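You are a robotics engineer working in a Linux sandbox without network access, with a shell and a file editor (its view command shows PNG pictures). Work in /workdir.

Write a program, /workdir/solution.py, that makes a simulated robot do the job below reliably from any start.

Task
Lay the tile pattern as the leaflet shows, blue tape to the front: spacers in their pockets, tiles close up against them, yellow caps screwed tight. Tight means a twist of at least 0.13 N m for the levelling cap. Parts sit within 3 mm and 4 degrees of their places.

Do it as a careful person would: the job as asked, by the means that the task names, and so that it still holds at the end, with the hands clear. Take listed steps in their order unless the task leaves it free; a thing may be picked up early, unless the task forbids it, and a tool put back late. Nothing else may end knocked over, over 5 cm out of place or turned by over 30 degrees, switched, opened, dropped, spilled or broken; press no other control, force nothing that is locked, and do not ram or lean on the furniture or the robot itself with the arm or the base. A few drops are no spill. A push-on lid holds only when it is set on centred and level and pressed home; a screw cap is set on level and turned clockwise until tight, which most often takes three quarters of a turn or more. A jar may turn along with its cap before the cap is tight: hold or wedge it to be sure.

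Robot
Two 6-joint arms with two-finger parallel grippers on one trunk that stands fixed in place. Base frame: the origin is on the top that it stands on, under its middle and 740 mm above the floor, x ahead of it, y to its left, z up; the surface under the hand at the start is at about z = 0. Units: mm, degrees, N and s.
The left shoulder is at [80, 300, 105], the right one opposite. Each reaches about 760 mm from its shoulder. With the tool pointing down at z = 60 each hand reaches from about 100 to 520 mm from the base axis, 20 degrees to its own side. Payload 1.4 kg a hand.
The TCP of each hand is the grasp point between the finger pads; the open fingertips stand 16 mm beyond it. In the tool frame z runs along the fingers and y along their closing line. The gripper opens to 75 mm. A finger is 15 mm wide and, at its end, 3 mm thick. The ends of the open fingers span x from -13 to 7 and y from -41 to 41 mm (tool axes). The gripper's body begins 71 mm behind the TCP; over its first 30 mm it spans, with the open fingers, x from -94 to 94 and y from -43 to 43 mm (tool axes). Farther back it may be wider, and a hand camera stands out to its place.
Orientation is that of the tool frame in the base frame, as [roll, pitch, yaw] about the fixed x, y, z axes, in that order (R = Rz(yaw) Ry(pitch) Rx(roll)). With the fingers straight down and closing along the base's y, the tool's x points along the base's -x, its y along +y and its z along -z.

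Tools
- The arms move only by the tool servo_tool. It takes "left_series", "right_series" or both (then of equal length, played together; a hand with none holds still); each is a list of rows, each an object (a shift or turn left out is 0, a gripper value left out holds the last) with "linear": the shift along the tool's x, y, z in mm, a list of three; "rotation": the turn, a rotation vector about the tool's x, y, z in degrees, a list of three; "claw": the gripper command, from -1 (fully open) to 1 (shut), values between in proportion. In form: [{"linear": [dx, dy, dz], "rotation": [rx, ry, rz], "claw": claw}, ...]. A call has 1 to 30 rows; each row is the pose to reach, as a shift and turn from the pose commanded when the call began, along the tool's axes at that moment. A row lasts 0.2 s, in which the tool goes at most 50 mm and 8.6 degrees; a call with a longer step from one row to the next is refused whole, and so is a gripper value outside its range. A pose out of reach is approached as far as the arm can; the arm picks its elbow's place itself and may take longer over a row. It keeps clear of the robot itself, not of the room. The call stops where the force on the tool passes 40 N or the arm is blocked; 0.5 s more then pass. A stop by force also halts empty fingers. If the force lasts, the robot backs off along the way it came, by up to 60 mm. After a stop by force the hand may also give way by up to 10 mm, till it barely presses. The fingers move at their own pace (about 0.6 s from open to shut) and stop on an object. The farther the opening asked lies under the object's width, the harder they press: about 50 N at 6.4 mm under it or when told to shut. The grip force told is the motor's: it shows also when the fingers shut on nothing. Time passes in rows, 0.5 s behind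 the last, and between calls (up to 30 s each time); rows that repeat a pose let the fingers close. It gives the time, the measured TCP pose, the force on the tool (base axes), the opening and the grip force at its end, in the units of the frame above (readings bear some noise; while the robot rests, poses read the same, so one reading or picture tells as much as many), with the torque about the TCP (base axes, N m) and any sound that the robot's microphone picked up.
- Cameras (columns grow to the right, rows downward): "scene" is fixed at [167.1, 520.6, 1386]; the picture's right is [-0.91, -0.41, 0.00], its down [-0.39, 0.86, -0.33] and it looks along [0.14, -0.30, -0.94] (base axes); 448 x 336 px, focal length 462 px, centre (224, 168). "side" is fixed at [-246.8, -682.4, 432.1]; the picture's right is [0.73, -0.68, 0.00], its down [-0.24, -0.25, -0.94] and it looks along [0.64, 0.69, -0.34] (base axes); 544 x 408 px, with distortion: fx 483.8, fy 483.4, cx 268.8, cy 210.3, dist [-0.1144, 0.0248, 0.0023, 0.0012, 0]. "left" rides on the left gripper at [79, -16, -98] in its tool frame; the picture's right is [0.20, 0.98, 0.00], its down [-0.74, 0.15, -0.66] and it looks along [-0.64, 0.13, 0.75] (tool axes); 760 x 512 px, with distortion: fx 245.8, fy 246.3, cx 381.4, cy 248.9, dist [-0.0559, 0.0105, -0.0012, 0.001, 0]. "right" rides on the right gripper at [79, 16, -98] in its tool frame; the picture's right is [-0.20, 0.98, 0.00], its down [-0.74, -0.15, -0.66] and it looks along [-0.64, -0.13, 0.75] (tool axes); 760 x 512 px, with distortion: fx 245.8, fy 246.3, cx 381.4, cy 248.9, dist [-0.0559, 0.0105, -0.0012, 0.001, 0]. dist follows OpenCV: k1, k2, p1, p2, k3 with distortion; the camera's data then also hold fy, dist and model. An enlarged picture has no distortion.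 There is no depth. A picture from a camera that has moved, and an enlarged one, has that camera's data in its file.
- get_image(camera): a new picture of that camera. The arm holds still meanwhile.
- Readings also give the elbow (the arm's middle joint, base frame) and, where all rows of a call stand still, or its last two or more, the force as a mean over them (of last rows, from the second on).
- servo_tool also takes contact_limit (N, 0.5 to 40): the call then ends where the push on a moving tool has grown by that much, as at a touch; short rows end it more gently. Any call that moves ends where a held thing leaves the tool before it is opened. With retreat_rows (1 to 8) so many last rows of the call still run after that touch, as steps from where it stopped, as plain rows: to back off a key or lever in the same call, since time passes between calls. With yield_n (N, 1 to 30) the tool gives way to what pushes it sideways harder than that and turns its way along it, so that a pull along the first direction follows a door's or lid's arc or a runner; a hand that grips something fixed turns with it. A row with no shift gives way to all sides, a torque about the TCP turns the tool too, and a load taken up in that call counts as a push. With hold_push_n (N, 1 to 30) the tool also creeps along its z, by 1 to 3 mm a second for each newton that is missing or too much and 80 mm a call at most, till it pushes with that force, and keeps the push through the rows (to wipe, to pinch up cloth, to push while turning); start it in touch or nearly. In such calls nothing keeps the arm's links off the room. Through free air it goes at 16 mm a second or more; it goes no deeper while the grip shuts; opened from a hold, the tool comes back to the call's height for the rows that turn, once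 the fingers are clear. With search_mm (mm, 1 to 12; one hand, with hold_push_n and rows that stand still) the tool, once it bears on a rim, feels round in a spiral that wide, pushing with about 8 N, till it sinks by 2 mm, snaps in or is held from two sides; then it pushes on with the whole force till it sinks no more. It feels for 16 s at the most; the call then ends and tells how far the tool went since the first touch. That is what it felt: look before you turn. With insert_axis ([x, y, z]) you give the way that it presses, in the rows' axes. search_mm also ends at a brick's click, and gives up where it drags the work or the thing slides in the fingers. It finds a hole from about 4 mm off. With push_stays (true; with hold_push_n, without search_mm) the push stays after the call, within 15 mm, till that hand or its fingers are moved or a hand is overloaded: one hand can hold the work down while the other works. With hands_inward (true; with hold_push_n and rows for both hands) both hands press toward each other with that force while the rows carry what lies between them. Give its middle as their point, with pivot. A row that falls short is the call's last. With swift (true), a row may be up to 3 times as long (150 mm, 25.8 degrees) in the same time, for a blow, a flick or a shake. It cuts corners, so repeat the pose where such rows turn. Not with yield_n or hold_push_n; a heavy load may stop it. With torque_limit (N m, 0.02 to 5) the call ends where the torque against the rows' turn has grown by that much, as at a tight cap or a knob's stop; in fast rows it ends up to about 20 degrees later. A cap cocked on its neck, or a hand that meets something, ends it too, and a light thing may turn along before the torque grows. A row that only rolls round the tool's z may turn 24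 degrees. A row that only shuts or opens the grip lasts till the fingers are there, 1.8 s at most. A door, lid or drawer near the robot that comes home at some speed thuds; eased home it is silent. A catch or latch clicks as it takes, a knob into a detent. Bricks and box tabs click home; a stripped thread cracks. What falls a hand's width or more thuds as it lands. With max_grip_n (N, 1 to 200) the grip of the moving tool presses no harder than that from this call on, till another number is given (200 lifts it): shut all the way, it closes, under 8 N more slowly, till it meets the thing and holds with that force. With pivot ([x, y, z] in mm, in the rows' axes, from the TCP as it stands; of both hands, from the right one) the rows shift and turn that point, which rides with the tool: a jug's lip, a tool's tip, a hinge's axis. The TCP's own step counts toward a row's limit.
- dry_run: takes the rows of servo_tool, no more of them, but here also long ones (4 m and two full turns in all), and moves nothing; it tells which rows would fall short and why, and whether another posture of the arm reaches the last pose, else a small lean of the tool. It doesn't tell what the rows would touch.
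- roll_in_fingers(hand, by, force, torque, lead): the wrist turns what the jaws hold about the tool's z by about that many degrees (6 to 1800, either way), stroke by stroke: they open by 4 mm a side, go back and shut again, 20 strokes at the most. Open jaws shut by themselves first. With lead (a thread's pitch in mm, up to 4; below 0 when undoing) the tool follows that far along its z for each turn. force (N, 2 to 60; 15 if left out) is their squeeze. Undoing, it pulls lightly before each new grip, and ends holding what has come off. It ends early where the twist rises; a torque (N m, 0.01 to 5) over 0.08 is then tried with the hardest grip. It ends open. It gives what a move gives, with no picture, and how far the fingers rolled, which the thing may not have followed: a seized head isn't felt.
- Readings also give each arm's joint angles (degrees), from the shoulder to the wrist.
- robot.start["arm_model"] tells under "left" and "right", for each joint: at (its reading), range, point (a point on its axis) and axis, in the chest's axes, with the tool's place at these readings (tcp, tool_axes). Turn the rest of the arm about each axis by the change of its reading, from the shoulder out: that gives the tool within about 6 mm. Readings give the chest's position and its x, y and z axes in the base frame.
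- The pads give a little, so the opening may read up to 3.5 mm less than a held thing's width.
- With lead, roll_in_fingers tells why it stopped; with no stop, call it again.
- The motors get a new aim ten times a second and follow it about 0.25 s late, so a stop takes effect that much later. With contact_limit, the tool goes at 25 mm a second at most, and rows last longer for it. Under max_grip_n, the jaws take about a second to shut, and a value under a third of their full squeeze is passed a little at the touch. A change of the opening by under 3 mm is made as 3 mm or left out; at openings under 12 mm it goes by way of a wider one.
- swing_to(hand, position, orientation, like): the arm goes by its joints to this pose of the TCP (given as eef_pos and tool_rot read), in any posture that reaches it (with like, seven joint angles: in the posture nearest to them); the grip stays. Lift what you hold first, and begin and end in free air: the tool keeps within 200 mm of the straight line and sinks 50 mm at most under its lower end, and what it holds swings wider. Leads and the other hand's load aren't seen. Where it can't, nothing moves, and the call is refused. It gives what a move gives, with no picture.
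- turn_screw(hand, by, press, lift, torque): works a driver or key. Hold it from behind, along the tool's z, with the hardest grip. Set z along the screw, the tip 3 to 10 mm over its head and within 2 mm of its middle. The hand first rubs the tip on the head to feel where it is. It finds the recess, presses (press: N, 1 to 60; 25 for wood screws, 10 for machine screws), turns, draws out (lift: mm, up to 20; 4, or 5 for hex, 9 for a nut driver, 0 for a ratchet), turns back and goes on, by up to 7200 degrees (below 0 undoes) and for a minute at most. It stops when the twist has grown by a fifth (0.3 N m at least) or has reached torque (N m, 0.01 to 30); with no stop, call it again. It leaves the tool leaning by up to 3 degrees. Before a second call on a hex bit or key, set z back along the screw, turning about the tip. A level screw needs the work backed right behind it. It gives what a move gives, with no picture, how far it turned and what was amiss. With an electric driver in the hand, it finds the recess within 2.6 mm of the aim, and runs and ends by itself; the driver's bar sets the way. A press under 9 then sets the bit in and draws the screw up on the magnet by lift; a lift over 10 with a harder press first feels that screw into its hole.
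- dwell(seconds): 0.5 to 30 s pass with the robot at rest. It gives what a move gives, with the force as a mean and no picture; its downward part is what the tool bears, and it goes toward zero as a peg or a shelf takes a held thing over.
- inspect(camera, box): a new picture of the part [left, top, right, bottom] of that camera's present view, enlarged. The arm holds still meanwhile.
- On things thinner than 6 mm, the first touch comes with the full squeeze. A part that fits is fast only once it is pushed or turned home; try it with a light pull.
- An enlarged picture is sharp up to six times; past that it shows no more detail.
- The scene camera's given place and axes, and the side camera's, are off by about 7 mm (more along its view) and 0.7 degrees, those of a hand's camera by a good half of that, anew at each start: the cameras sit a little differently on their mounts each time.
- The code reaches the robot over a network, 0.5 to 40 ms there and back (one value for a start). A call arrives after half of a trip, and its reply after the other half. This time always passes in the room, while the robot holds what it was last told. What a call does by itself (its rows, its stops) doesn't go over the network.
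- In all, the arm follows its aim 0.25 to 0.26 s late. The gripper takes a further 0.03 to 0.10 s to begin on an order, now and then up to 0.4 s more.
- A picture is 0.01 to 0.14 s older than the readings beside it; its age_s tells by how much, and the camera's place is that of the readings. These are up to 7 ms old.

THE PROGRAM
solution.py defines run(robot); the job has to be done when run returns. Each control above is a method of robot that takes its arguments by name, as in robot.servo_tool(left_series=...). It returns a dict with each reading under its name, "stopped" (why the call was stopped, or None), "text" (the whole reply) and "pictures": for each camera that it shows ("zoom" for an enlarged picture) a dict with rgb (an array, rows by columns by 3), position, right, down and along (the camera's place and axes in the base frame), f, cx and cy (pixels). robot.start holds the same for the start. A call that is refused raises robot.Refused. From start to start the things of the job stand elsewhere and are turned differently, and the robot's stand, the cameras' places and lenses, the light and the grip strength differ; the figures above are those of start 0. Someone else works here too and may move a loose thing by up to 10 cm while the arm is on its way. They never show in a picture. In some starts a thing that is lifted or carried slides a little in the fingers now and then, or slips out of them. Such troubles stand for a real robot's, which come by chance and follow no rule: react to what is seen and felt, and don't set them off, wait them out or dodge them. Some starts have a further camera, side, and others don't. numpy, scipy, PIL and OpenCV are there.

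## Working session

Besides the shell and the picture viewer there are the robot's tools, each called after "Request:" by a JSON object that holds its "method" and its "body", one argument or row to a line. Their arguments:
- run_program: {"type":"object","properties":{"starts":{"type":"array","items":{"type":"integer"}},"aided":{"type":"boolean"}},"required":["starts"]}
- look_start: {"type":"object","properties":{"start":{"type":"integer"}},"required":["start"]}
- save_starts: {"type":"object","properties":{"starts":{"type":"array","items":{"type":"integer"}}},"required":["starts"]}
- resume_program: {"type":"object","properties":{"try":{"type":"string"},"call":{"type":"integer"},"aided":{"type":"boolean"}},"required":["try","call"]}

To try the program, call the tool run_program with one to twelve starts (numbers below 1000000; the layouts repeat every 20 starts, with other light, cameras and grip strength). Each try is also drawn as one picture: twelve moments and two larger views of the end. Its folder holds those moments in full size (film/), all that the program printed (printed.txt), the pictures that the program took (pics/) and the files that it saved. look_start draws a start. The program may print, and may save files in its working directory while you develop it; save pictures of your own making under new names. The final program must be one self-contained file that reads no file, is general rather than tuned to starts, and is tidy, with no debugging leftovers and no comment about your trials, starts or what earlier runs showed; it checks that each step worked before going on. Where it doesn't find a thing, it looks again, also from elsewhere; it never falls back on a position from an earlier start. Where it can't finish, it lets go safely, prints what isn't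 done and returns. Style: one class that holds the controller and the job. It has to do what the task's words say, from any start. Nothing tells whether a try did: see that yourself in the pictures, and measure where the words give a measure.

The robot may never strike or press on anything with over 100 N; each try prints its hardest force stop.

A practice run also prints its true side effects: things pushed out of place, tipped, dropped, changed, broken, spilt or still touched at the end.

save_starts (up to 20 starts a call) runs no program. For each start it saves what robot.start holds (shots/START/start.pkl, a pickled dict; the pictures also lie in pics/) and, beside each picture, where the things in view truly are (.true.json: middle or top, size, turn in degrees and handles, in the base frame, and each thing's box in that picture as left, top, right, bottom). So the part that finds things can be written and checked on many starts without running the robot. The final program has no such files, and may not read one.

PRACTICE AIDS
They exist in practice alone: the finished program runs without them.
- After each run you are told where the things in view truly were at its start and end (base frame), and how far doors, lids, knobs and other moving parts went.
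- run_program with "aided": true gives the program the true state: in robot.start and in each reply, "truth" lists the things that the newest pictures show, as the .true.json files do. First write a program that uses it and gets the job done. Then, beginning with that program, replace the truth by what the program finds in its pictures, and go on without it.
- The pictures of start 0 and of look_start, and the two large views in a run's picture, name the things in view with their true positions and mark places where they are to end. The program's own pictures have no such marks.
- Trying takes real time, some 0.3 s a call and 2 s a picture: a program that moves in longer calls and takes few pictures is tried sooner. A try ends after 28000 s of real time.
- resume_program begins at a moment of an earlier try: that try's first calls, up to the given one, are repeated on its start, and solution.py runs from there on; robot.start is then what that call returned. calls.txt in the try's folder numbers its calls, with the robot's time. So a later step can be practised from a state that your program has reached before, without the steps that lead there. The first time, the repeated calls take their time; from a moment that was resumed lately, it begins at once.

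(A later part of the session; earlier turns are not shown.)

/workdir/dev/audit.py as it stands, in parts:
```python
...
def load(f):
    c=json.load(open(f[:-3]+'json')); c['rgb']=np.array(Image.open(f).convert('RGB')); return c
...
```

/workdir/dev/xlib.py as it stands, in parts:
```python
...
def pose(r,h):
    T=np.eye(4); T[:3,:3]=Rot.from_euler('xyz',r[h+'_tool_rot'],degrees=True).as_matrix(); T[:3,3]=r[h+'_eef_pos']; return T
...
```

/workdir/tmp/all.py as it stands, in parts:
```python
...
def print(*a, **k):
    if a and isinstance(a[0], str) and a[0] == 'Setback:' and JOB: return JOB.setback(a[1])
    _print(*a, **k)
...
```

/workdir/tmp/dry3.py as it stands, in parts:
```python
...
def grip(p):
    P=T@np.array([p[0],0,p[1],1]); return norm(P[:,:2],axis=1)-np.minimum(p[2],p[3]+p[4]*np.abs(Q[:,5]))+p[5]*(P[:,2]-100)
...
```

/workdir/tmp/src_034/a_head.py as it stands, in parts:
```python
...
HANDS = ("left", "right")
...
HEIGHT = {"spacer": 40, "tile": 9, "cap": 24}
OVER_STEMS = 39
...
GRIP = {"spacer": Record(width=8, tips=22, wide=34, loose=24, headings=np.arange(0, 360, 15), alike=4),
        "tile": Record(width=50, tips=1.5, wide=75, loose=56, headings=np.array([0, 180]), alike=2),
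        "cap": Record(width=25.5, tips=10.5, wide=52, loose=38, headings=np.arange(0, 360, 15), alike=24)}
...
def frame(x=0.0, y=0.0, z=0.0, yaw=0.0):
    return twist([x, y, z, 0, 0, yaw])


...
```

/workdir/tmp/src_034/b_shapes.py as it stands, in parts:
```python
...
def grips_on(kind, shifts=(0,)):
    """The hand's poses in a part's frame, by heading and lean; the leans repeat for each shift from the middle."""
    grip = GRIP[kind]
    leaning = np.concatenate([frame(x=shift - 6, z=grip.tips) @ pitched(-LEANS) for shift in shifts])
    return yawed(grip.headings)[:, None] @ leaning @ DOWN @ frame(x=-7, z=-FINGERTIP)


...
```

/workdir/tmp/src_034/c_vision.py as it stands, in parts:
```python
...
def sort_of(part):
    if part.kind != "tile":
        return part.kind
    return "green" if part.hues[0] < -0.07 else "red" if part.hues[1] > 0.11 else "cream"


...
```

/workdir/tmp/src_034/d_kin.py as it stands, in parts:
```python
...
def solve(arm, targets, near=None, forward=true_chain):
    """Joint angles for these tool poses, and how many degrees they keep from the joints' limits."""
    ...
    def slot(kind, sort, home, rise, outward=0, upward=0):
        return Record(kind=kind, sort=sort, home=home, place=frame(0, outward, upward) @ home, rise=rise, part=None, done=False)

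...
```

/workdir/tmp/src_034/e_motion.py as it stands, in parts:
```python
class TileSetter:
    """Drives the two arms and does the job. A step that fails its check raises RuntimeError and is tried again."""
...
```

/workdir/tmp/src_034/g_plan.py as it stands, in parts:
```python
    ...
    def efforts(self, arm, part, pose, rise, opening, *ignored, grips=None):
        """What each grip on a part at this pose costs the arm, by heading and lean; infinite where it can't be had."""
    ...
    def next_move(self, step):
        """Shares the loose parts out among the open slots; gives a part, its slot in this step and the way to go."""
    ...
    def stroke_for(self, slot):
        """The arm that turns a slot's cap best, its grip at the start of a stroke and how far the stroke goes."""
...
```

```bash
cd /workdir; cat > dev/plan3.py <<'E'
# python3 dev/plan3.py SRCDIR seed0 seed1 : plans whole jobs on made-up layouts with mixed arm models
import sys,glob,json,pickle,time
exec(''.join(open(f).read() for f in sorted(glob.glob('/workdir/'+sys.argv[1]+'/[a-y]_*.py'))))
np.set_printoptions(precision=0,suppress=True,linewidth=200)
M=pickle.load(open('/workdir/tmp/models.pkl','rb')); ST=pickle.load(open('/workdir/shots/0/start.pkl','rb'))
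def fake(seed):
    g=np.random.default_rng(seed); j=TileSetter(Record(start=ST)); ks=g.integers(0,20,2)
    for h,k in zip(HANDS,ks): j.arms[h].model=M[k][h]['model']; j.arms[h].camera=M[k][h]['camera']
    c=np.array([g.choice([320,370]),g.choice([-60,-10,40,90])],float)
    if g.random()<.15: c+=g.uniform(-1,1,2)*[15,30]
    b,yaw=c.copy(),-90
    if g.random()<.45: b+=g.uniform(-1,1,2)*[30,45]; yaw=g.choice([-90,0,90,180])+g.uniform(-10,10)
    j.board=frame(*b,25,yaw); j.level=25; j.info='kit %s board %s %.0f models %s'%(c,b,yaw,ks)
    def mk(kind,P,h=0): j.parts.append(Record(kind=kind,pose=P,hues=np.array([h,h]),slot=None,in_hand=None,clarity=1,stray=False,sides=[]))
    for dy,cs in zip((-255,255,385),('GCC','GRG','RRC')):
        for dx,col in zip((-105,0,105),cs): mk('tile',frame(*c+[dx,dy],19,-90),{'G':-.2,'R':.2,'C':0}[col])
    for kind,dy in (('spacer',-350),('cap',-412)):
        odd=g.integers(0,4)
        for i,dx in enumerate((-120,-40,40,120)): mk(kind,frame(*c+[dx,dy]+(i==odd)*g.uniform(-20,20,2),13,g.uniform(0,360) if i==odd else -90))
    return j
def el(arm,*H): return solve(arm,np.array(H))[0][:,2].min()
def plan(j,verbose=False):
    out=[]; relays=0; low=[]
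    for step in j.steps:
        n=0
        while any(x.part is None for x in step):
            n+=1
            if n>10: out.append('FAIL loop'); return out,relays,low
            loose=[p for p in j.parts if not p.slot and p.kind==step[0].kind]
            try: p,slot,r=j.next_move(step)
            except RuntimeError as e: out.append('FAIL %s %s slots %s'%(step[0].kind,[(sort_of(p),p.pose[:2,3].round().tolist()) for p in loose],[(s.sort,s.home[:2,3].tolist()) for s in step if not s.part])); return out,relays,low
            a=r.arm; G=p.pose@r.grip; S=j.board@r.place@r.grip
            e0=el(a,G,frame(z=HEIGHT[p.kind]-GRIP[p.kind].tips+22)@G); e1=el(a,S,frame(z=(OVER_STEMS if p.kind=='tile' else r.rise)+5)@S); low+=[e0,e1]
            if verbose: print(sort_of(p),p.pose[:2,3],a.name,'%.0f'%r.cost,r.place[:2,3],'' if slot else 'RELAY','el %.0f %.0f'%(e0,e1),'tips',(r.grip@[0,0,16,1])[:3])
            j.active=a; p.pose=j.board@r.place; x=''; relays+=not slot
            if slot:
                p.slot,slot.part=slot,p; p.pose=j.board@slot.home
                if p.kind=='cap':
                    try: k=j.stroke_for(slot)
                    except RuntimeError: out.append('FAIL stroke'); continue
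                    e2=el(k.arm,*[frame(z=z)@p.pose@frame(yaw=-w)@k.grip for w in range(0,k.sweep+1,15) for z in(0,10)]); j.active=k.arm; low.append(e2)
                    if e2<33 or k.sweep<70: x='[%s e%.0f sw%d]'%(k.arm.name[0],e2,k.sweep)
                if p.kind=='tile' and slot.home[1,3]:
                    side=np.sign(slot.home[1,3]); worst=0
                    for along in(-39,0,39):
                        touch=j.board@slot.home@frame(along,side*33.6,1); start,end=touch@frame(y=side*5),touch@frame(y=-side*8)
                        C={h:np.maximum(j.efforts(arm,p,start,8,0),j.efforts(arm,p,end,0,0)) for h,arm in j.arms.items()}; h=min(C,key=lambda h:C[h].min())
                        if C[h].min()==np.inf: x+='[FAIL push %d at %s]'%(along,slot.home[:2,3])
                        else:
                            e=el(j.arms[h],frame(z=26)@start@grips_on('tile')[np.unravel_index(C[h].argmin(),C[h].shape)]); low.append(e)
                            if e<30 and not along: x+='[push e%.0f]'%e
            if min(e0,e1)<33 or r.cost>40 or x: out.append('%s%s%d%s(%.0f,%.0f)%s'%(sort_of(p)[0] if p.kind!='cap' else 'k',a.name[0].upper(),r.cost,'' if slot else '*',e0,e1,x))
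    return out,relays,low
if __name__=='__main__':
  for s in range(int(sys.argv[2]),int(sys.argv[3])):
    j=fake(s); t=time.time(); out,relays,low=plan(j,len(sys.argv)>4); low=np.array(low)
    print(s,j.info,' '.join(out),'| relays',relays,'low',(low<33).sum(),'%.0fs'%(time.time()-t),flush=True)
E
export OMP_NUM_THREADS=1 OPENBLAS_NUM_THREADS=1; (python3 dev/plan3.py tmp/src_034 0 25 > tmp/pa.txt & python3 dev/plan3.py tmp/src_034 25 50 > tmp/pb.txt; wait); cat tmp/pa.txt tmp/pb.txt > tmp/plan_034.txt; grep -c FAIL tmp/plan_034.txt; grep FAIL tmp/plan_034.txt | cut -c1-260; awk '{r+=$(NF-3); l+=$(NF-1)} END{print r/NR, l/NR}' tmp/plan_034.txt
```

```text
9
6 kit [370. -10.] board [399.   2.] -3 models [ 8 10] FAIL tile [('green', [265.0, -265.0]), ('cream', [475.0, -265.0]), ('green', [265.0, 245.0]), ('red', [370.0, 245.0]), ('red', [265.0, 375.0]), ('red', [370.0, 375.0]), ('cream', [475.0, 375.0])] slots [('r
16 kit [365.  -3.] board [388.  29.] 186 models [10 11] gR20(129,32)[FAIL push -39 at [-104.   54.]] rL11(105,32) kR31(123,30) | relays 0 low 3 7s
18 kit [320.  40.] board [348.  46.] 92 models [17  7] cR18(113,31) rL17(116,27) FAIL tile [('green', [215.0, 295.0])] slots [('green', [0.0, -54.0])] | relays 0 low 2 5s
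31 kit [320. -60.] board [320. -60.] -90 models [10 18] FAIL tile [('green', [215.0, -315.0])] slots [('green', [0.0, -54.0])] | relays 1 low 0 5s
32 kit [370.  40.] board [381.  83.] 183 models [17  3] gL21(93,15)[FAIL push -39 at [-104.   54.]] kR30(109,32) | relays 3 low 2 15s
33 kit [320.  40.] board [325.  27.] 181 models [17  8] FAIL tile [('green', [215.0, 295.0])] slots [('green', [0.0, -54.0])] | relays 0 low 0 7s
46 kit [320. -60.] board [320. -60.] -90 models [10 18] FAIL tile [('green', [215.0, -315.0])] slots [('green', [0.0, -54.0])] | relays 1 low 0 5s
47 kit [370.  90.] board [398.  74.] 187 models [ 1 14] gL31(130,3)[FAIL push -39 at [-104.   54.]][FAIL push 0 at [-104.   54.]] cR11(64,27) | relays 3 low 2 18s
48 kit [320.  40.] board [320.  40.] -90 models [2 7] gL24(20,96) FAIL tile [('green', [215.0, 295.0])] slots [('green', [0.0, -54.0])] | relays 0 low 1 7s
0.74 1.08
```

```bash
cd /workdir; ls; wc -l src/*; cat src/a_head.py src/b_shapes.py
```

```text
__pycache__
dev
pics
runs
shots
solution.py
src
start0
tmp
  128 src/a_head.py
  149 src/b_shapes.py
  366 src/c_vision.py
  157 src/d_kin.py
  143 src/e_motion.py
  254 src/f_look.py
  132 src/g_plan.py
  312 src/h_work.py
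    4 src/z_run.py
 1645 total
"""Lays the tile pattern of the leaflet: spacers, three rows of tiles, levelling caps.

Each part is found by fitting its edges to the hand cameras' pictures. The arms are first calibrated
on the backer board; every grip and every placement is then steered by pictures taken close by.
Units are mm and degrees. Poses are 4 x 4 matrices; a part's origin is the middle of its underside,
the board's is the middle of its face, with x along the tape and the tape on the side of -y.
"""
import itertools
from types import SimpleNamespace as Record

import cv2
import numpy as np
from numpy.linalg import inv, norm
from scipy.linalg import eigh
from scipy.ndimage import gaussian_filter1d
from scipy.optimize import least_squares, linear_sum_assignment
from scipy.spatial import ConvexHull
from scipy.spatial.transform import Rotation

HANDS = ("left", "right")
SIDE = {"left": 1, "right": -1}
DOWN = np.diag([-1.0, 1.0, -1.0, 1.0])

# The kit.
PATTERN = {"middle": ("green", "cream", "red"), "back": ("green", "red", "cream"), "front": ("red", "green", "cream")}
ROW_AT = {"middle": 0, "back": 54, "front": -54}
COLUMN_AT = (-104, 0, 104)
POCKETS = [(u, v) for u in (-52, 52) for v in (-27, 27)]
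POCKET_DEPTH = 4
BOARD_THICKNESS = 12
RACK_HEIGHT = 6
HEIGHT = {"spacer": 40, "tile": 9, "cap": 24}
OVER_STEMS = 39
CAP_SEAT = 10.1
CAP_PITCH = 2.5
CAP_TWIST = 0.165
STOCK = {"spacer": 4, "cap": 4, "green": 3, "red": 3, "cream": 3}

# Grips: the width between the fingers, the tips' height over the part's underside, the openings before and after,
# the headings that the hand may have, and how many turns of the part look alike.
GRIP = {"spacer": Record(width=8, tips=22, wide=34, loose=24, headings=np.arange(0, 360, 15), alike=4),
        "tile": Record(width=50, tips=1.5, wide=75, loose=56, headings=np.array([0, 180]), alike=2),
        "cap": Record(width=25.5, tips=10.5, wide=52, loose=38, headings=np.arange(0, 360, 15), alike=24)}
LEANS = np.array([0, 4, 8, 12, 16, 20])
# A fallen part is gripped across its waist: how far up its axis that is, and how far the tips reach past the axis.
WAIST = {"spacer": Record(height=26, depth=4), "cap": Record(height=20, depth=8)}

# The arms.
JOINTS = [0, 1, 3, 4, 5, 6]
FRICTION = np.array([0.15, 0.43, 0.25, 0.28, 0.28, 0.25])
BACKLASH = np.array([0.13, 0.05, 0.02, 0.02, 0.05, 0.04])
SWERVE = np.array([0.3, 0, 0, 0, 0.5, 0.5])
MID_POSTURE = np.array([0, 25, 80, 75, 90, 0])
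MODEL_SPREAD = np.r_[[3] * 6, [1] * 6, [1.5] * 3, 3, 3, 3, 0.5, 0.5, 0.1, 1, 1, 1, 0.4, 0.4, 0.4]
FULL_OPENING = 75
FINGERTIP = 16
# A finger's cross-sections in the tool's frame: z, the x of its far edge, its thickness.
FINGER = np.array([(-75, -70, 29), (-52, -62, 29), (-10, -28, 7.2), (16, -5, 2.7)])
# The postures from which an arm looks at the board: turn, lean, roll, height, distance before the middle.
POSTURES = [(0, 8, 0, 125, 0), (50, 5, 8, 125, 0), (20, 3, 0, 70, 50), (100, 15, -6, 90, 30), (55, 22, -8, 70, 20),
            (5, 25, 8, 110, 0), (-45, 5, -8, 80, 30), (-95, 10, 5, 100, 20)]


# Poses

def twist(vectors):
    """Poses from rows of a shift and a rotation vector."""
    vectors = np.asarray(vectors, float)
    flat = vectors.reshape(-1, 6)
    poses = np.tile(np.eye(4), (len(flat), 1, 1))
    poses[:, :3, :3] = Rotation.from_rotvec(flat[:, 3:], degrees=True).as_matrix()
    poses[:, :3, 3] = flat[:, :3]
    return poses.reshape(vectors.shape[:-1] + (4, 4))


def untwist(poses):
    return np.concatenate([poses[..., :3, 3], Rotation.from_matrix(poses[..., :3, :3]).as_rotvec(degrees=True)], -1)


def frame(x=0.0, y=0.0, z=0.0, yaw=0.0):
    return twist([x, y, z, 0, 0, yaw])


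def pitched(angles):
    return twist(np.multiply.outer(angles, np.eye(6)[4]))


def yawed(angles):
    return twist(np.multiply.outer(angles, np.eye(6)[5]))


def apply(pose, points):
    return np.asarray(points, float) @ pose[:3, :3].T + pose[:3, 3]


def bearing(vector):
    return np.degrees(np.arctan2(vector[..., 1], vector[..., 0]))


def yaw_of(pose):
    return bearing(pose[..., :3, 0])


def tilt_of(pose):
    return np.degrees(np.arccos(np.clip(pose[..., 2, 2], -1, 1)))


def wrap(angle, period=360):
    return (angle + period / 2) % period - period / 2


def levelled(pose, z=None, yaw=None):
    return frame(*pose[:2, 3], pose[2, 3] if z is None else z, yaw_of(pose) if yaw is None else yaw)


def between(first, second, count):
    """Poses on the straight way from first to second, without the first."""
    return first @ twist(np.linspace(0, 1, count + 1)[1:, None] * untwist(inv(first) @ second))


def grid(*axes):
    return np.stack(np.meshgrid(*axes, indexing="ij"), -1).reshape(-1, len(axes)).astype(float)


def span(half, step):
    return np.arange(-(half // step), half // step + 1) * step


# Shapes: straight edges, the flanks of round bodies, and convex solids that hide what lies behind them

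def solid(*rings, grow=-0.15):
    planes = np.unique(np.round(ConvexHull(np.concatenate(rings)).equations, 4), axis=0)
    planes[:, 3] -= grow
    return planes


def rectangle(a, b, z, x=0.0, y=0.0):
    return np.array([[x - a, y - b, z], [x + a, y - b, z], [x + a, y + b, z], [x - a, y + b, z]], float)


def octagon(a, b, cut, z):
    half = np.array([[-a + cut, -b], [a - cut, -b], [a, -b + cut], [a, b - cut]])
    return np.c_[np.r_[half, -half], np.full(8, z)]


def circle(radius, z, count=24):
    angles = np.arange(count) * 2 * np.pi / count
    return np.c_[radius * np.cos(angles), radius * np.sin(angles), np.full(count, z)]


def lines(starts, ends, weight=1.0, sign=0):
    """Edges; sign is 1 if the picture is brighter to their left, -1 if darker, 0 if that is unknown."""
    return [np.r_[a, b, weight, sign] for a, b in zip(starts, ends)]


def loop(ring, weight=1.0, sign=0):
    return lines(ring, np.roll(ring, -1, 0), weight, sign)


def shape(edges, solids, flanks=()):
    cloud = [np.linspace(edge[:3], edge[3:6], int(norm(edge[3:6] - edge[:3]) / 7) + 1, endpoint=False) for edge in edges]
    return Record(edges=np.array(edges), solids=solids, flanks=flanks, cloud=np.concatenate(cloud))


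def board_shape():
    a, b = 168, 115
    edges = loop(rectangle(a, b, 0), sign=1) + loop(rectangle(a, b, -BOARD_THICKNESS), 0.3)
    edges += loop(rectangle(50, 6, 0.2, y=-107), sign=-1)
    solids = [solid(rectangle(a, b, -POCKET_DEPTH - 0.1), rectangle(a, b, -BOARD_THICKNESS))]
    for x in (-161, 161):
        top, foot = rectangle(5, 90, 9.2, x), rectangle(5, 90, 0, x)
        edges += loop(top) + loop(foot, 0.7) + lines(top, foot)
        solids.append(solid(top, foot))
    for x, y in POCKETS:
        edges += loop(rectangle(12.5, 12.5, 0, x, y), sign=-1) + loop(rectangle(12.5, 12.5, -POCKET_DEPTH, x, y), 0.7)
    for low, high in ((-a, -64.5), (-39.5, 39.5), (64.5, a)):
        solids.append(solid(*[rectangle((high - low) / 2, b, z, x=(low + high) / 2) for z in (0, -BOARD_THICKNESS)]))
    for low, high in ((-b, -39.5), (-14.5, 14.5), (39.5, b)):
        solids.append(solid(*[rectangle(a, (high - low) / 2, z, y=(low + high) / 2) for z in (0, -BOARD_THICKNESS)]))
    return shape(edges, solids)


def spacer_shape():
    top, foot = rectangle(12, 12, 3.9), rectangle(12, 12, 2.1)
    edges = loop(top) + loop(foot, 0.4) + loop(circle(2.75, 40, 12), 0.7)
    solids = [solid(top, foot), solid(circle(3.95, 3.9, 12), circle(3.95, 36.1, 12), circle(2.75, 40, 12))]
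    for yaw in (0, 90):
        root, shoulder, crest = (apply(frame(yaw=yaw), rectangle(12, w, z)) for w, z in ((1.6, 3.9), (1.6, 10.7), (0.45, 12.45)))
        edges += loop(root, 0.6) + loop(shoulder, 0.6) + loop(crest, 0.6) + lines(root, shoulder)
        solids.append(solid(root, shoulder, crest))
    return shape(edges, solids, [(3.95, 12.5, 3.95, 36.1), (3.95, 36.1, 2.75, 40)])


def cap_shape():
    flange, waist, top = circle(19, 0), circle(12.55, 8), circle(12.55, 24)
    edges = loop(flange) + loop(waist, 0.5) + loop(top) + loop(circle(4.45, 24, 16))
    return shape(edges, [solid(flange, circle(19, 1), waist), solid(waist, top)], [(19, 1, 12.55, 8), (12.8, 8, 12.8, 23)])


def tile_shape():
    foot, glaze, brow = (octagon(50, 25, 3.5, z) for z in (1.2, 4.8, 7.7))
    top = octagon(49.05, 24.05, 3.5, 9)
    return shape(loop(foot) + loop(glaze, 0.7) + loop(brow, 0.7) + loop(top, 0.7), [solid(foot, brow, top)])


def finger_shape(opening):
    """The dark outline of the two fingertips, in the tool's frame."""
    edges = []
    for side in (-1, 1):
        rim = np.array([[7, 7, -9.6], [6.6, 3.6, 11], [6.5, 2.65, 15.7], [5.5, 0.35, 16], [-4.8, 0.35, 16],
                        [-7.8, 0.35, 13], [-12.6, 0.3, 7.4], [-17.5, 0.3, 1.7]])
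        rim[:, 1] = side * (rim[:, 1] + opening / 2)
        edges += lines(rim[:-1], rim[1:], sign=-side)
    return shape(edges, [])


def gripper_solids(opening):
    solids = [solid(rectangle(45, 70, -55, -37), rectangle(45, 70, -200, -37), grow=1)]
    for side in (-1, 1):
        rings = [rectangle((7 - far) / 2, thick / 2, z, (7 + far) / 2, side * (opening + thick) / 2) for z, far, thick in FINGER]
        solids += [solid(a, b, grow=1) for a, b in zip(rings, rings[1:])]
    return solids


def in_the_way(hands, opening, points, margin):
    """For each pose of the hand, whether one of the points is this near to the gripper or between its fingers."""
    x, y, z = ((points - hands[:, None, :3, 3]) @ hands[:, :3, :3]).transpose(2, 0, 1)
    far, thick = (np.interp(z, FINGER[:, 0], column) for column in FINGER.T[1:])
    fingers = (z < FINGERTIP + margin) & (far - margin < x) & (x < 7 + margin) & (np.abs(y) < opening / 2 + thick + margin)
    return (fingers | (z < margin - 71) & (np.abs(x) < 100) & (np.abs(y) < 75)).any(1)


def grips_on(kind, shifts=(0,)):
    """The hand's poses in a part's frame, by heading and lean; the leans repeat for each shift from the middle."""
    grip = GRIP[kind]
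    leaning = np.concatenate([frame(x=shift - 6, z=grip.tips) @ pitched(-LEANS) for shift in shifts])
    return yawed(grip.headings)[:, None] @ leaning @ DOWN @ frame(x=-7, z=-FINGERTIP)


def grips_across(kind, leans):
    """The hand's poses about the waist of a part that has fallen toward x, by heading and lean toward x."""
    return pitched(leans) @ yawed([[0], [180]]) @ DOWN @ frame(z=WAIST[kind].depth - FINGERTIP)


SHAPES = {"board": board_shape(), "spacer": spacer_shape(), "cap": cap_shape(), "tile": tile_shape()}


def posed(solids, pose):
    back = inv(pose)
    return [planes @ back for planes in solids]


def flank_edges(body, eye):
    """The lines along which the eye sees the round parts of a body end."""
    edges = []
    for r0, z0, r1, z1 in body.flanks:
        cosine = (r0 + (r1 - r0) * (eye[2] - z0) / (z1 - z0)) / max(norm(eye[:2]), 1e-6)
        if abs(cosine) < 1:
            angles = np.arctan2(eye[1], eye[0]) + np.array([-1, 1]) * np.arccos(cosine)
            rays = np.c_[np.cos(angles), np.sin(angles), [0, 0]]
            edges += lines(r0 * rays + [0, 0, z0], r1 * rays + [0, 0, z1])
    return np.array(edges).reshape(-1, 8)


def hidden(eye, points, solids):
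    result = np.zeros(len(points), bool)
    for planes in solids:
        start = planes[:, :3] @ eye + planes[:, 3]
        end = points @ planes[:, :3].T + planes[:, 3]
        with np.errstate(divide="ignore", invalid="ignore"):
            crossing = start / (start - end)
        enters = np.where((start > 0) & (end <= 0), crossing, 0).max(1)
        leaves = np.where((start <= 0) & (end > 0), crossing, 1).min(1)
        result |= (enters < leaves) & ~((start > 0) & (end > 0)).any(1)
    return result
```

```bash
cd /workdir; cat src/d_kin.py src/g_plan.py
```

```text
# Kinematics. An arm's model holds its joints' offsets, gains and sag, and the offsets of its foot and its hand.

def make_arm(start, hand):
    given, chest = start["arm_model"][hand], np.array(start["chest position"], float)
    axes = np.array(given["axis"], float)[JOINTS]
    tool = np.eye(4)
    tool[:3, :3] = Rotation.from_matrix(np.array(given["tool_axes"]).T).as_matrix()
    tool[:3, 3] = given["tcp"] + chest
    arm = Record(name=hand, axes=axes / norm(axes, axis=1)[:, None], points=np.array(given["point"])[JOINTS] + chest,
                 zero=np.array(given["at"])[JOINTS], limits=np.array(given["range"])[JOINTS], tool=tool,
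                 model=np.zeros(len(MODEL_SPREAD)), sightings=[], held=None, taken_at=None, sag=np.zeros(6), drive=np.zeros(6),
                 play=np.zeros(6), fingers_found=False, command=tool_reading(start, hand))
    arm.foot = arm.points[0]
    arm.motors = arm.goal = motor_angles(arm, start)
    arm.camera = inv(arm.command) @ camera_pose(start["pictures"][hand])
    arm.lens = make_view(start["pictures"][hand], np.eye(4))
    return arm


def tool_reading(reply, hand):
    pose = np.eye(4)
    pose[:3, :3] = Rotation.from_euler("xyz", reply[hand + "_tool_rot"], degrees=True).as_matrix()
    pose[:3, 3] = reply[hand + "_eef_pos"]
    return pose


def motor_angles(arm, reply):
    """The joint angles, made finer by the reading of the tool's pose."""
    angles = np.array(reply[arm.name + "_joint angles"], float)[JOINTS]
    finer = solve(arm, tool_reading(reply, arm.name)[None], angles, chain)[0][0]
    return np.clip(finer, angles - 0.05, angles + 0.05)


def chain(arm, angles):
    """Tool poses as the motors tell them for rows of joint angles, and their Jacobians."""
    count = len(angles)
    turns = Rotation.from_rotvec(((angles - arm.zero)[..., None] * arm.axes).reshape(-1, 3), degrees=True)
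    steps = np.tile(np.eye(4), (count, 6, 1, 1))
    steps[..., :3, :3] = turns.as_matrix().reshape(count, 6, 3, 3)
    steps[..., :3, 3] = arm.points - np.einsum("njab,jb->nja", steps[..., :3, :3], arm.points)
    for joint in range(1, 6):
        steps[:, joint] = steps[:, joint - 1] @ steps[:, joint]
    poses = steps[:, 5] @ arm.tool
    axes = np.einsum("njab,jb->nja", steps[..., :3, :3], arm.axes)
    points = np.einsum("njab,jb->nja", steps[..., :3, :3], arm.points) + steps[..., :3, 3]
    speeds = np.radians(np.cross(axes, poses[:, None, :3, 3] - points))
    return poses, np.concatenate([speeds, axes], 2).transpose(0, 2, 1)


def true_chain(arm, angles, model=None):
    """The same for the hand as it truly stands."""
    model = arm.model if model is None else model
    bent = angles + model[:6] + model[6:12] * np.radians(angles - MID_POSTURE)
    bent[:, 1:4] += model[12:15] * chain(arm, angles)[1][:, 2, 1:4] / 5
    poses, jacobians = chain(arm, bent)
    foot = frame(*arm.foot)
    return foot @ twist(model[15:21]) @ inv(foot) @ poses @ twist(model[21:27]), jacobians


def solve(arm, targets, near=None, forward=true_chain):
    """Joint angles for these tool poses, and how many degrees they keep from the joints' limits."""
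    if near is None:
        toward = bearing(targets[:, :3, 3] - 44 * targets[:, :3, 0] - 150 * targets[:, :3, 2] - arm.foot)
        heading = bearing(targets[:, :3, 1]) - 90
        near = np.tile(MID_POSTURE, (len(targets), 1)).astype(float)
        near[:, 0] = toward * arm.axes[0, 2]
        near[:, 5] = wrap(heading - toward) * np.sign(arm.axes[5, 2])
    angles = np.array(np.broadcast_to(near, (len(targets), 6)))
    for _ in range(12):
        poses, jacobians = forward(arm, angles)
        turn = Rotation.from_matrix(targets[:, :3, :3] @ poses[:, :3, :3].transpose(0, 2, 1)).as_rotvec(degrees=True)
        error = np.c_[targets[:, :3, 3] - poses[:, :3, 3], turn]
        if np.abs(error).max() < 0.01:
            break
        back = jacobians.transpose(0, 2, 1)
        step = np.linalg.solve(back @ jacobians + 1e-3 * np.eye(6), back @ error[..., None])[..., 0]
        angles += step * np.minimum(1, 25 / (np.abs(step).max(1, keepdims=True) + 1e-9))
    room = np.minimum(angles - arm.limits[:, 0], arm.limits[:, 1] - angles).min(1)
    return angles, np.where(np.abs(error).max(1) < 0.2, room, -90)


def solve_leaning(arm, targets, near=None):
    """As solve, but a pose too far for the elbow is drawn in, and one too high for the wrist leans out about the tips."""
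    targets = targets.copy()
    for _ in range(16):
        angles, room = solve(arm, targets, near)
        inward = arm.foot[:2] - targets[:, :2, 3]
        far = ((angles[:, 2] < 16) | (room == -90)) & (norm(inward, axis=1) > 380)
        if far.any():
            targets[far, :2, 3] += 0.012 * inward[far]
            continue
        excess = angles[:, 3] - (arm.limits[3, 1] - 1.5)
        if excess.max() < 0.3:
            break
        toward = np.radians(angles[:, 0] * arm.axes[0, 2])
        axes = np.c_[np.sin(toward), -np.cos(toward), 0 * toward] * np.clip(0.55 * excess, 0, 15)[:, None]
        tips = targets[:, :3, 3] + FINGERTIP * targets[:, :3, 2]
        targets[:, :3, :3] = Rotation.from_rotvec(axes, degrees=True).as_matrix() @ targets[:, :3, :3]
        targets[:, :3, 3] = tips - FINGERTIP * targets[:, :3, 2]
        near = angles
    return angles, room


def clearance(arm, angles):
    """How far the gripper and its camera keep from the arm's own shoulder."""
    tools = chain(arm, angles)[0]
    cameras = (tools @ arm.camera)[:, :3, 3]
    for_camera = norm(cameras[:, :2] - arm.foot[:2], axis=1) - np.clip(163 - 0.6 * cameras[:, 2], 40, 95)
    for_gripper = norm(tools[:, :2, 3] - arm.foot[:2], axis=1) - np.minimum(142, 92 + 0.75 * np.abs(angles[:, 5]))
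    return np.minimum(for_camera, for_gripper)


def strain(arm, hands):
    """How near these poses are to the arm's limits: 0 well within them, infinite beyond."""
    angles, room = solve(arm, hands)
    spare, bend = clearance(arm, angles), angles[:, 2] - 25
    cost = 2 * np.maximum(8 - room, 0) + np.maximum(15 - spare, 0) + np.maximum(15 - bend, 0)
    return np.where((room > 1.5) & (spare > 0) & (bend > 0), cost, np.inf)


def is_calibrated(arm):
    return arm.fingers_found and len(arm.sightings) >= 4


def calibrate(arms, board):
    """Fits the arms' models and the level board's pose to the board as the hands saw it; gives that pose."""
    arms = [arm for arm in arms if arm.sightings]
    count = len(MODEL_SPREAD)

    def misfits(values):
        back, parts = inv(frame(*values[:4])), []
        for arm, model in zip(arms, values[4:].reshape(-1, count)):
            hands = true_chain(arm, np.array([s.angles for s in arm.sightings]), model)[0]
            errors = untwist(back @ hands @ arm.camera @ np.array([s.board for s in arm.sightings]))
            errors = errors / np.array([s.doubt for s in arm.sightings])
            parts.append(errors / (1 + np.square(errors).sum(1, keepdims=True) / 30) ** 0.25)
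        anchor = (values[:4] - begin[:4]) / [30, 30, 30, 5]
        return np.r_[np.concatenate(parts).ravel(), (values[4:].reshape(-1, count) / MODEL_SPREAD).ravel(), anchor]

    begin = np.r_[board[:3, 3], yaw_of(board), np.concatenate([arm.model for arm in arms])]
    values = least_squares(misfits, begin, x_scale="jac", max_nfev=25).x
    for arm, model in zip(arms, values[4:].reshape(-1, count)):
        arm.model = model
    return frame(*values[:4])


def leaflet_steps():
    """The leaflet's steps as lists of slots. A slot's part is set down at its place from the height of rise, and ends at home."""
    def slot(kind, sort, home, rise, outward=0, upward=0):
        return Record(kind=kind, sort=sort, home=home, place=frame(0, outward, upward) @ home, rise=rise, part=None, done=False)

    steps = [[slot("spacer", "spacer", frame(u, v, -POCKET_DEPTH), 7) for u, v in POCKETS]]
    for row, colours in PATTERN.items():
        v = ROW_AT[row]
        steps.append([slot("tile", colour, frame(u, v), 13 if v else OVER_STEMS, 5 * np.sign(v)) for u, colour in zip(COLUMN_AT, colours)])
    return steps + [[slot("cap", "cap", frame(u, v, HEIGHT["tile"]), 21, upward=CAP_SEAT) for u, v in POCKETS]]


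    # Planning

    def efforts(self, arm, part, pose, rise, opening, *ignored, grips=None):
        """What each grip on a part at this pose costs the arm, by heading and lean; infinite where it can't be had."""
        grips = grips_on(part.kind) if grips is None else grips
        hands = pose @ grips.reshape(-1, 4, 4)
        if norm(pose[:2, 3] - arm.foot[:2]) > 640:
            return np.full(grips.shape[:-2], np.inf)
        cost = np.maximum(strain(arm, hands), strain(arm, frame(z=rise + 6) @ hands))
        others = [other for other in self.parts if not any(other is one for one in (part, *ignored))]
        rails = SHAPES["board"].cloud[SHAPES["board"].cloud[:, 2] > 5]
        points = np.concatenate([apply(self.board, rails)] + [apply(other.pose, SHAPES[other.kind].cloud) for other in others])
        tips = grips @ [0, 0, FINGERTIP, 1]
        local = apply(inv(pose), points)
        points = points[(norm(local, axis=1) < 170) & (local[:, 2] > tips[..., 2].min() + 1.5)]
        cost += np.where(in_the_way(hands, opening, points, 1), np.inf, 10.0 * in_the_way(hands, opening, points, 7))
        return cost.reshape(grips.shape[:-2]) + 0.5 * tilt_of(grips @ DOWN) + 0.6 * norm(tips[..., :2], axis=-1)

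    def reluctance(self, arm, kind, headings):
        """What speaks against each heading of a grip by this arm, after those that have just failed."""
        tried = [route.heading for route in self.failed_routes if route.arm is arm and route.kind == kind]
        return 2 * (arm is not self.active) + 4 * len(tried) + 8 * np.array([[tried.count(heading)] for heading in range(headings)])

    def route(self, part, start, place, rise):
        """The cheapest way for one arm to carry a part from a pose to a place on the board."""
        grip, best = GRIP[part.kind], Record(cost=np.inf)
        grips = grips_on(part.kind, span(32, 8) if part.stray and part.kind == "tile" else [0])
        for opening, arm in itertools.product((grip.wide, grip.loose), self.arms.values()):
            taking = self.efforts(arm, part, start, 0, opening, grips=grips) + 30 * (opening < grip.wide)
            taking += self.reluctance(arm, part.kind, len(taking))
            if taking.min() >= best.cost:
                continue
            setting = self.efforts(arm, part, self.board @ place, rise, grip.loose, *self.neighbours(part, place), grips=grips)
            costs = np.array([taking + np.roll(setting, -turn * len(setting) // grip.alike, 0) for turn in range(grip.alike)])
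            turn, heading, lean = np.unravel_index(costs.argmin(), costs.shape)
            if costs.min() < best.cost:
                best = Record(cost=costs.min(), arm=arm, kind=part.kind, heading=heading, grip=grips[heading, lean],
                              opening=opening, rise=rise, place=place @ frame(yaw=turn * 360 / grip.alike))
        return best

    def neighbours(self, part, place):
        """What a part at this place is meant to lie close to: the laid tiles, or the spacer under a cap."""
        if part.kind == "tile":
            return [other for other in self.parts if other.kind == "tile" and other.slot]
        middle = (self.board @ place)[:2, 3]
        return [other for other in self.parts if part.kind == "cap" and other.kind == "spacer" and norm(other.pose[:2, 3] - middle) < 5]

    def resting_places(self, part):
        """Free places on the board, or for a cap on a tile, where a part may wait; those between the arms come first."""
        others = [other for other in self.parts if other is not part and self.on_board(other)]
        if part.kind == "cap":
            places = [levelled(inv(self.board) @ other.pose, HEIGHT["tile"]) for other in others if other.kind == "tile" and other.slot]
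            others = [other for other in others if other.kind != "tile"]
        elif part.kind == "spacer":
            places = [frame(u, v) for u, v in grid(span(110, 55), span(80, 80)) if abs(u) != 55 or v]
        else:
            places = [frame(u, v, 0, yaw) for u, v, yaw in grid(span(90, 45), [-80, 80], span(20, 20))]
            places += [frame(u, v, 0, yaw) for u, v, yaw in grid([-108, 108], [-55, 0, 55], [60, 90, 120])]
        points = np.concatenate([np.full((1, 3), 1000.0)] + [apply(inv(self.board) @ other.pose, SHAPES[other.kind].cloud) for other in others])
        size = SHAPES[part.kind].cloud.max(0)[:2]
        places = [place for place in places if (np.abs(apply(inv(place), points))[:, :2] > size + [6, 9]).any(1).all()
                  and (np.abs(apply(place, rectangle(*size, 0)))[:, :2] < [152, 125]).all()]
        return sorted(places, key=lambda place: max(norm((self.board @ place)[:2, 3] - arm.foot[:2]) for arm in self.arms.values()))

    def relay(self, part, slot):
        """The first half of the cheapest way to a slot by a resting place."""
        best, total, count = None, np.inf, 0
        for place in self.resting_places(part):
            first = self.route(part, part.pose, place, 13)
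            cost = first.cost + (self.route(part, self.board @ place, slot.place, slot.rise).cost if first.cost < np.inf else 0)
            if cost < total:
                best, total = first, cost
            count += cost < np.inf
            if count == 8:
                break
        return best

    def righting(self, part):
        """The cheapest way to grip a fallen part and to let it go over a resting place, upright enough to land on its foot."""
        grip, leans, best = GRIP[part.kind], np.arange(0, 49, 8), Record(cost=np.inf)
        waist = frame(*apply(part.pose, [0, 0, WAIST[part.kind].height]), bearing(part.pose[:3, 2]))
        turns = yawed(np.arange(0, 360, 15))[:, None, None]
        grips, drops = grips_across(part.kind, leans[:5]), turns @ grips_across(part.kind, -leans)
        tilt_left = np.abs(tilt_of(part.pose) - leans[:5, None] - leans)
        for opening, arm in itertools.product((grip.wide, grip.loose), self.arms.values()):
            taking = self.efforts(arm, part, waist, 0, opening, grips=grips) + 30 * (opening < grip.wide)
            taking += self.reluctance(arm, part.kind, len(taking))
            for place in self.resting_places(part)[:6] if taking.min() < best.cost else []:
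                spot = self.board @ place @ frame(z=38)
                setting = self.efforts(arm, part, spot, 0, grip.loose, grips=drops) + 8 * (spot @ turns)[..., 0, 0]
                costs = taking[..., None] + setting[:, :, None] + 2 * tilt_left
                turn, heading, lean, tip = np.unravel_index(costs.argmin(), costs.shape)
                if costs.min() < best.cost:
                    best = Record(cost=costs.min(), arm=arm, kind=part.kind, heading=heading, opening=opening,
                                  grip=inv(part.pose) @ waist @ grips[heading, lean], release=spot @ drops[turn, heading, tip])
        return best

    def next_move(self, step):
        """Shares the loose parts out among the open slots; gives a part, its slot in this step and the way to go."""
        slots = [slot for slots in self.steps for slot in slots if slot.part is None and slot.kind == step[0].kind]
        parts = [part for part in self.parts if part.kind == step[0].kind and not part.slot and not has_fallen(part)]
        urgent = [part.stray or self.on_board(part) for part in parts]
        routes = [[self.route(part, part.pose, slot.place, slot.rise) if sort_of(part) == slot.sort else None for part in parts]
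                  for slot in slots]
        costs = np.array([[min(route.cost, 100) if route else 1e4 for route in row] for row in routes]).reshape(len(slots), len(parts))
        costs += [150 * self.is_doubtful(part) for part in parts]
        costs -= 200 * np.outer([any(slot is one for one in step) for slot in slots], urgent)
        shares = set(zip(*linear_sum_assignment(costs)))
        moves = [((i, j) not in shares, route.cost < np.inf, not urgent[j], slots[i].place[0, 3] == 0, route.cost, i, j)
                 for i, row in enumerate(routes) for j, route in enumerate(row) if route and any(slots[i] is slot for slot in step)]
        for *_, cost, i, j in sorted(moves):
            route = routes[i][j] if cost < np.inf else self.relay(parts[j], slots[i])
            if route:
                return parts[j], slots[i] if cost < np.inf else None, route
        wanted = {slot.sort for slot in step if not slot.part}
        self.forget(*[part for part in self.parts if sort_of(part) in wanted and not part.slot])
        raise RuntimeError(f"no {step[0].kind} can be brought to its place")

    def stroke_for(self, slot):
        """The arm that turns a slot's cap best, its grip at the start of a stroke and how far the stroke goes."""
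        best = Record(cost=np.inf)
        for arm in self.arms.values():
            costs = self.efforts(arm, slot.part, self.board @ slot.home, 30, GRIP["cap"].loose, *self.neighbours(slot.part, slot.home))
            for count in range(4, 15):
                worst = np.max([np.roll(costs, back, 0) for back in range(count)], 0) - 6 * count + 8 * (arm is not self.active)
                if worst.min() < best.cost:
                    grip = grips_on("cap")[np.unravel_index(worst.argmin(), worst.shape)]
                    best = Record(cost=worst.min(), arm=arm, grip=frame(z=2) @ grip, sweep=15 * (count - 1))
        if best.cost == np.inf:
            raise RuntimeError("the cap can't be turned")
        return best
```

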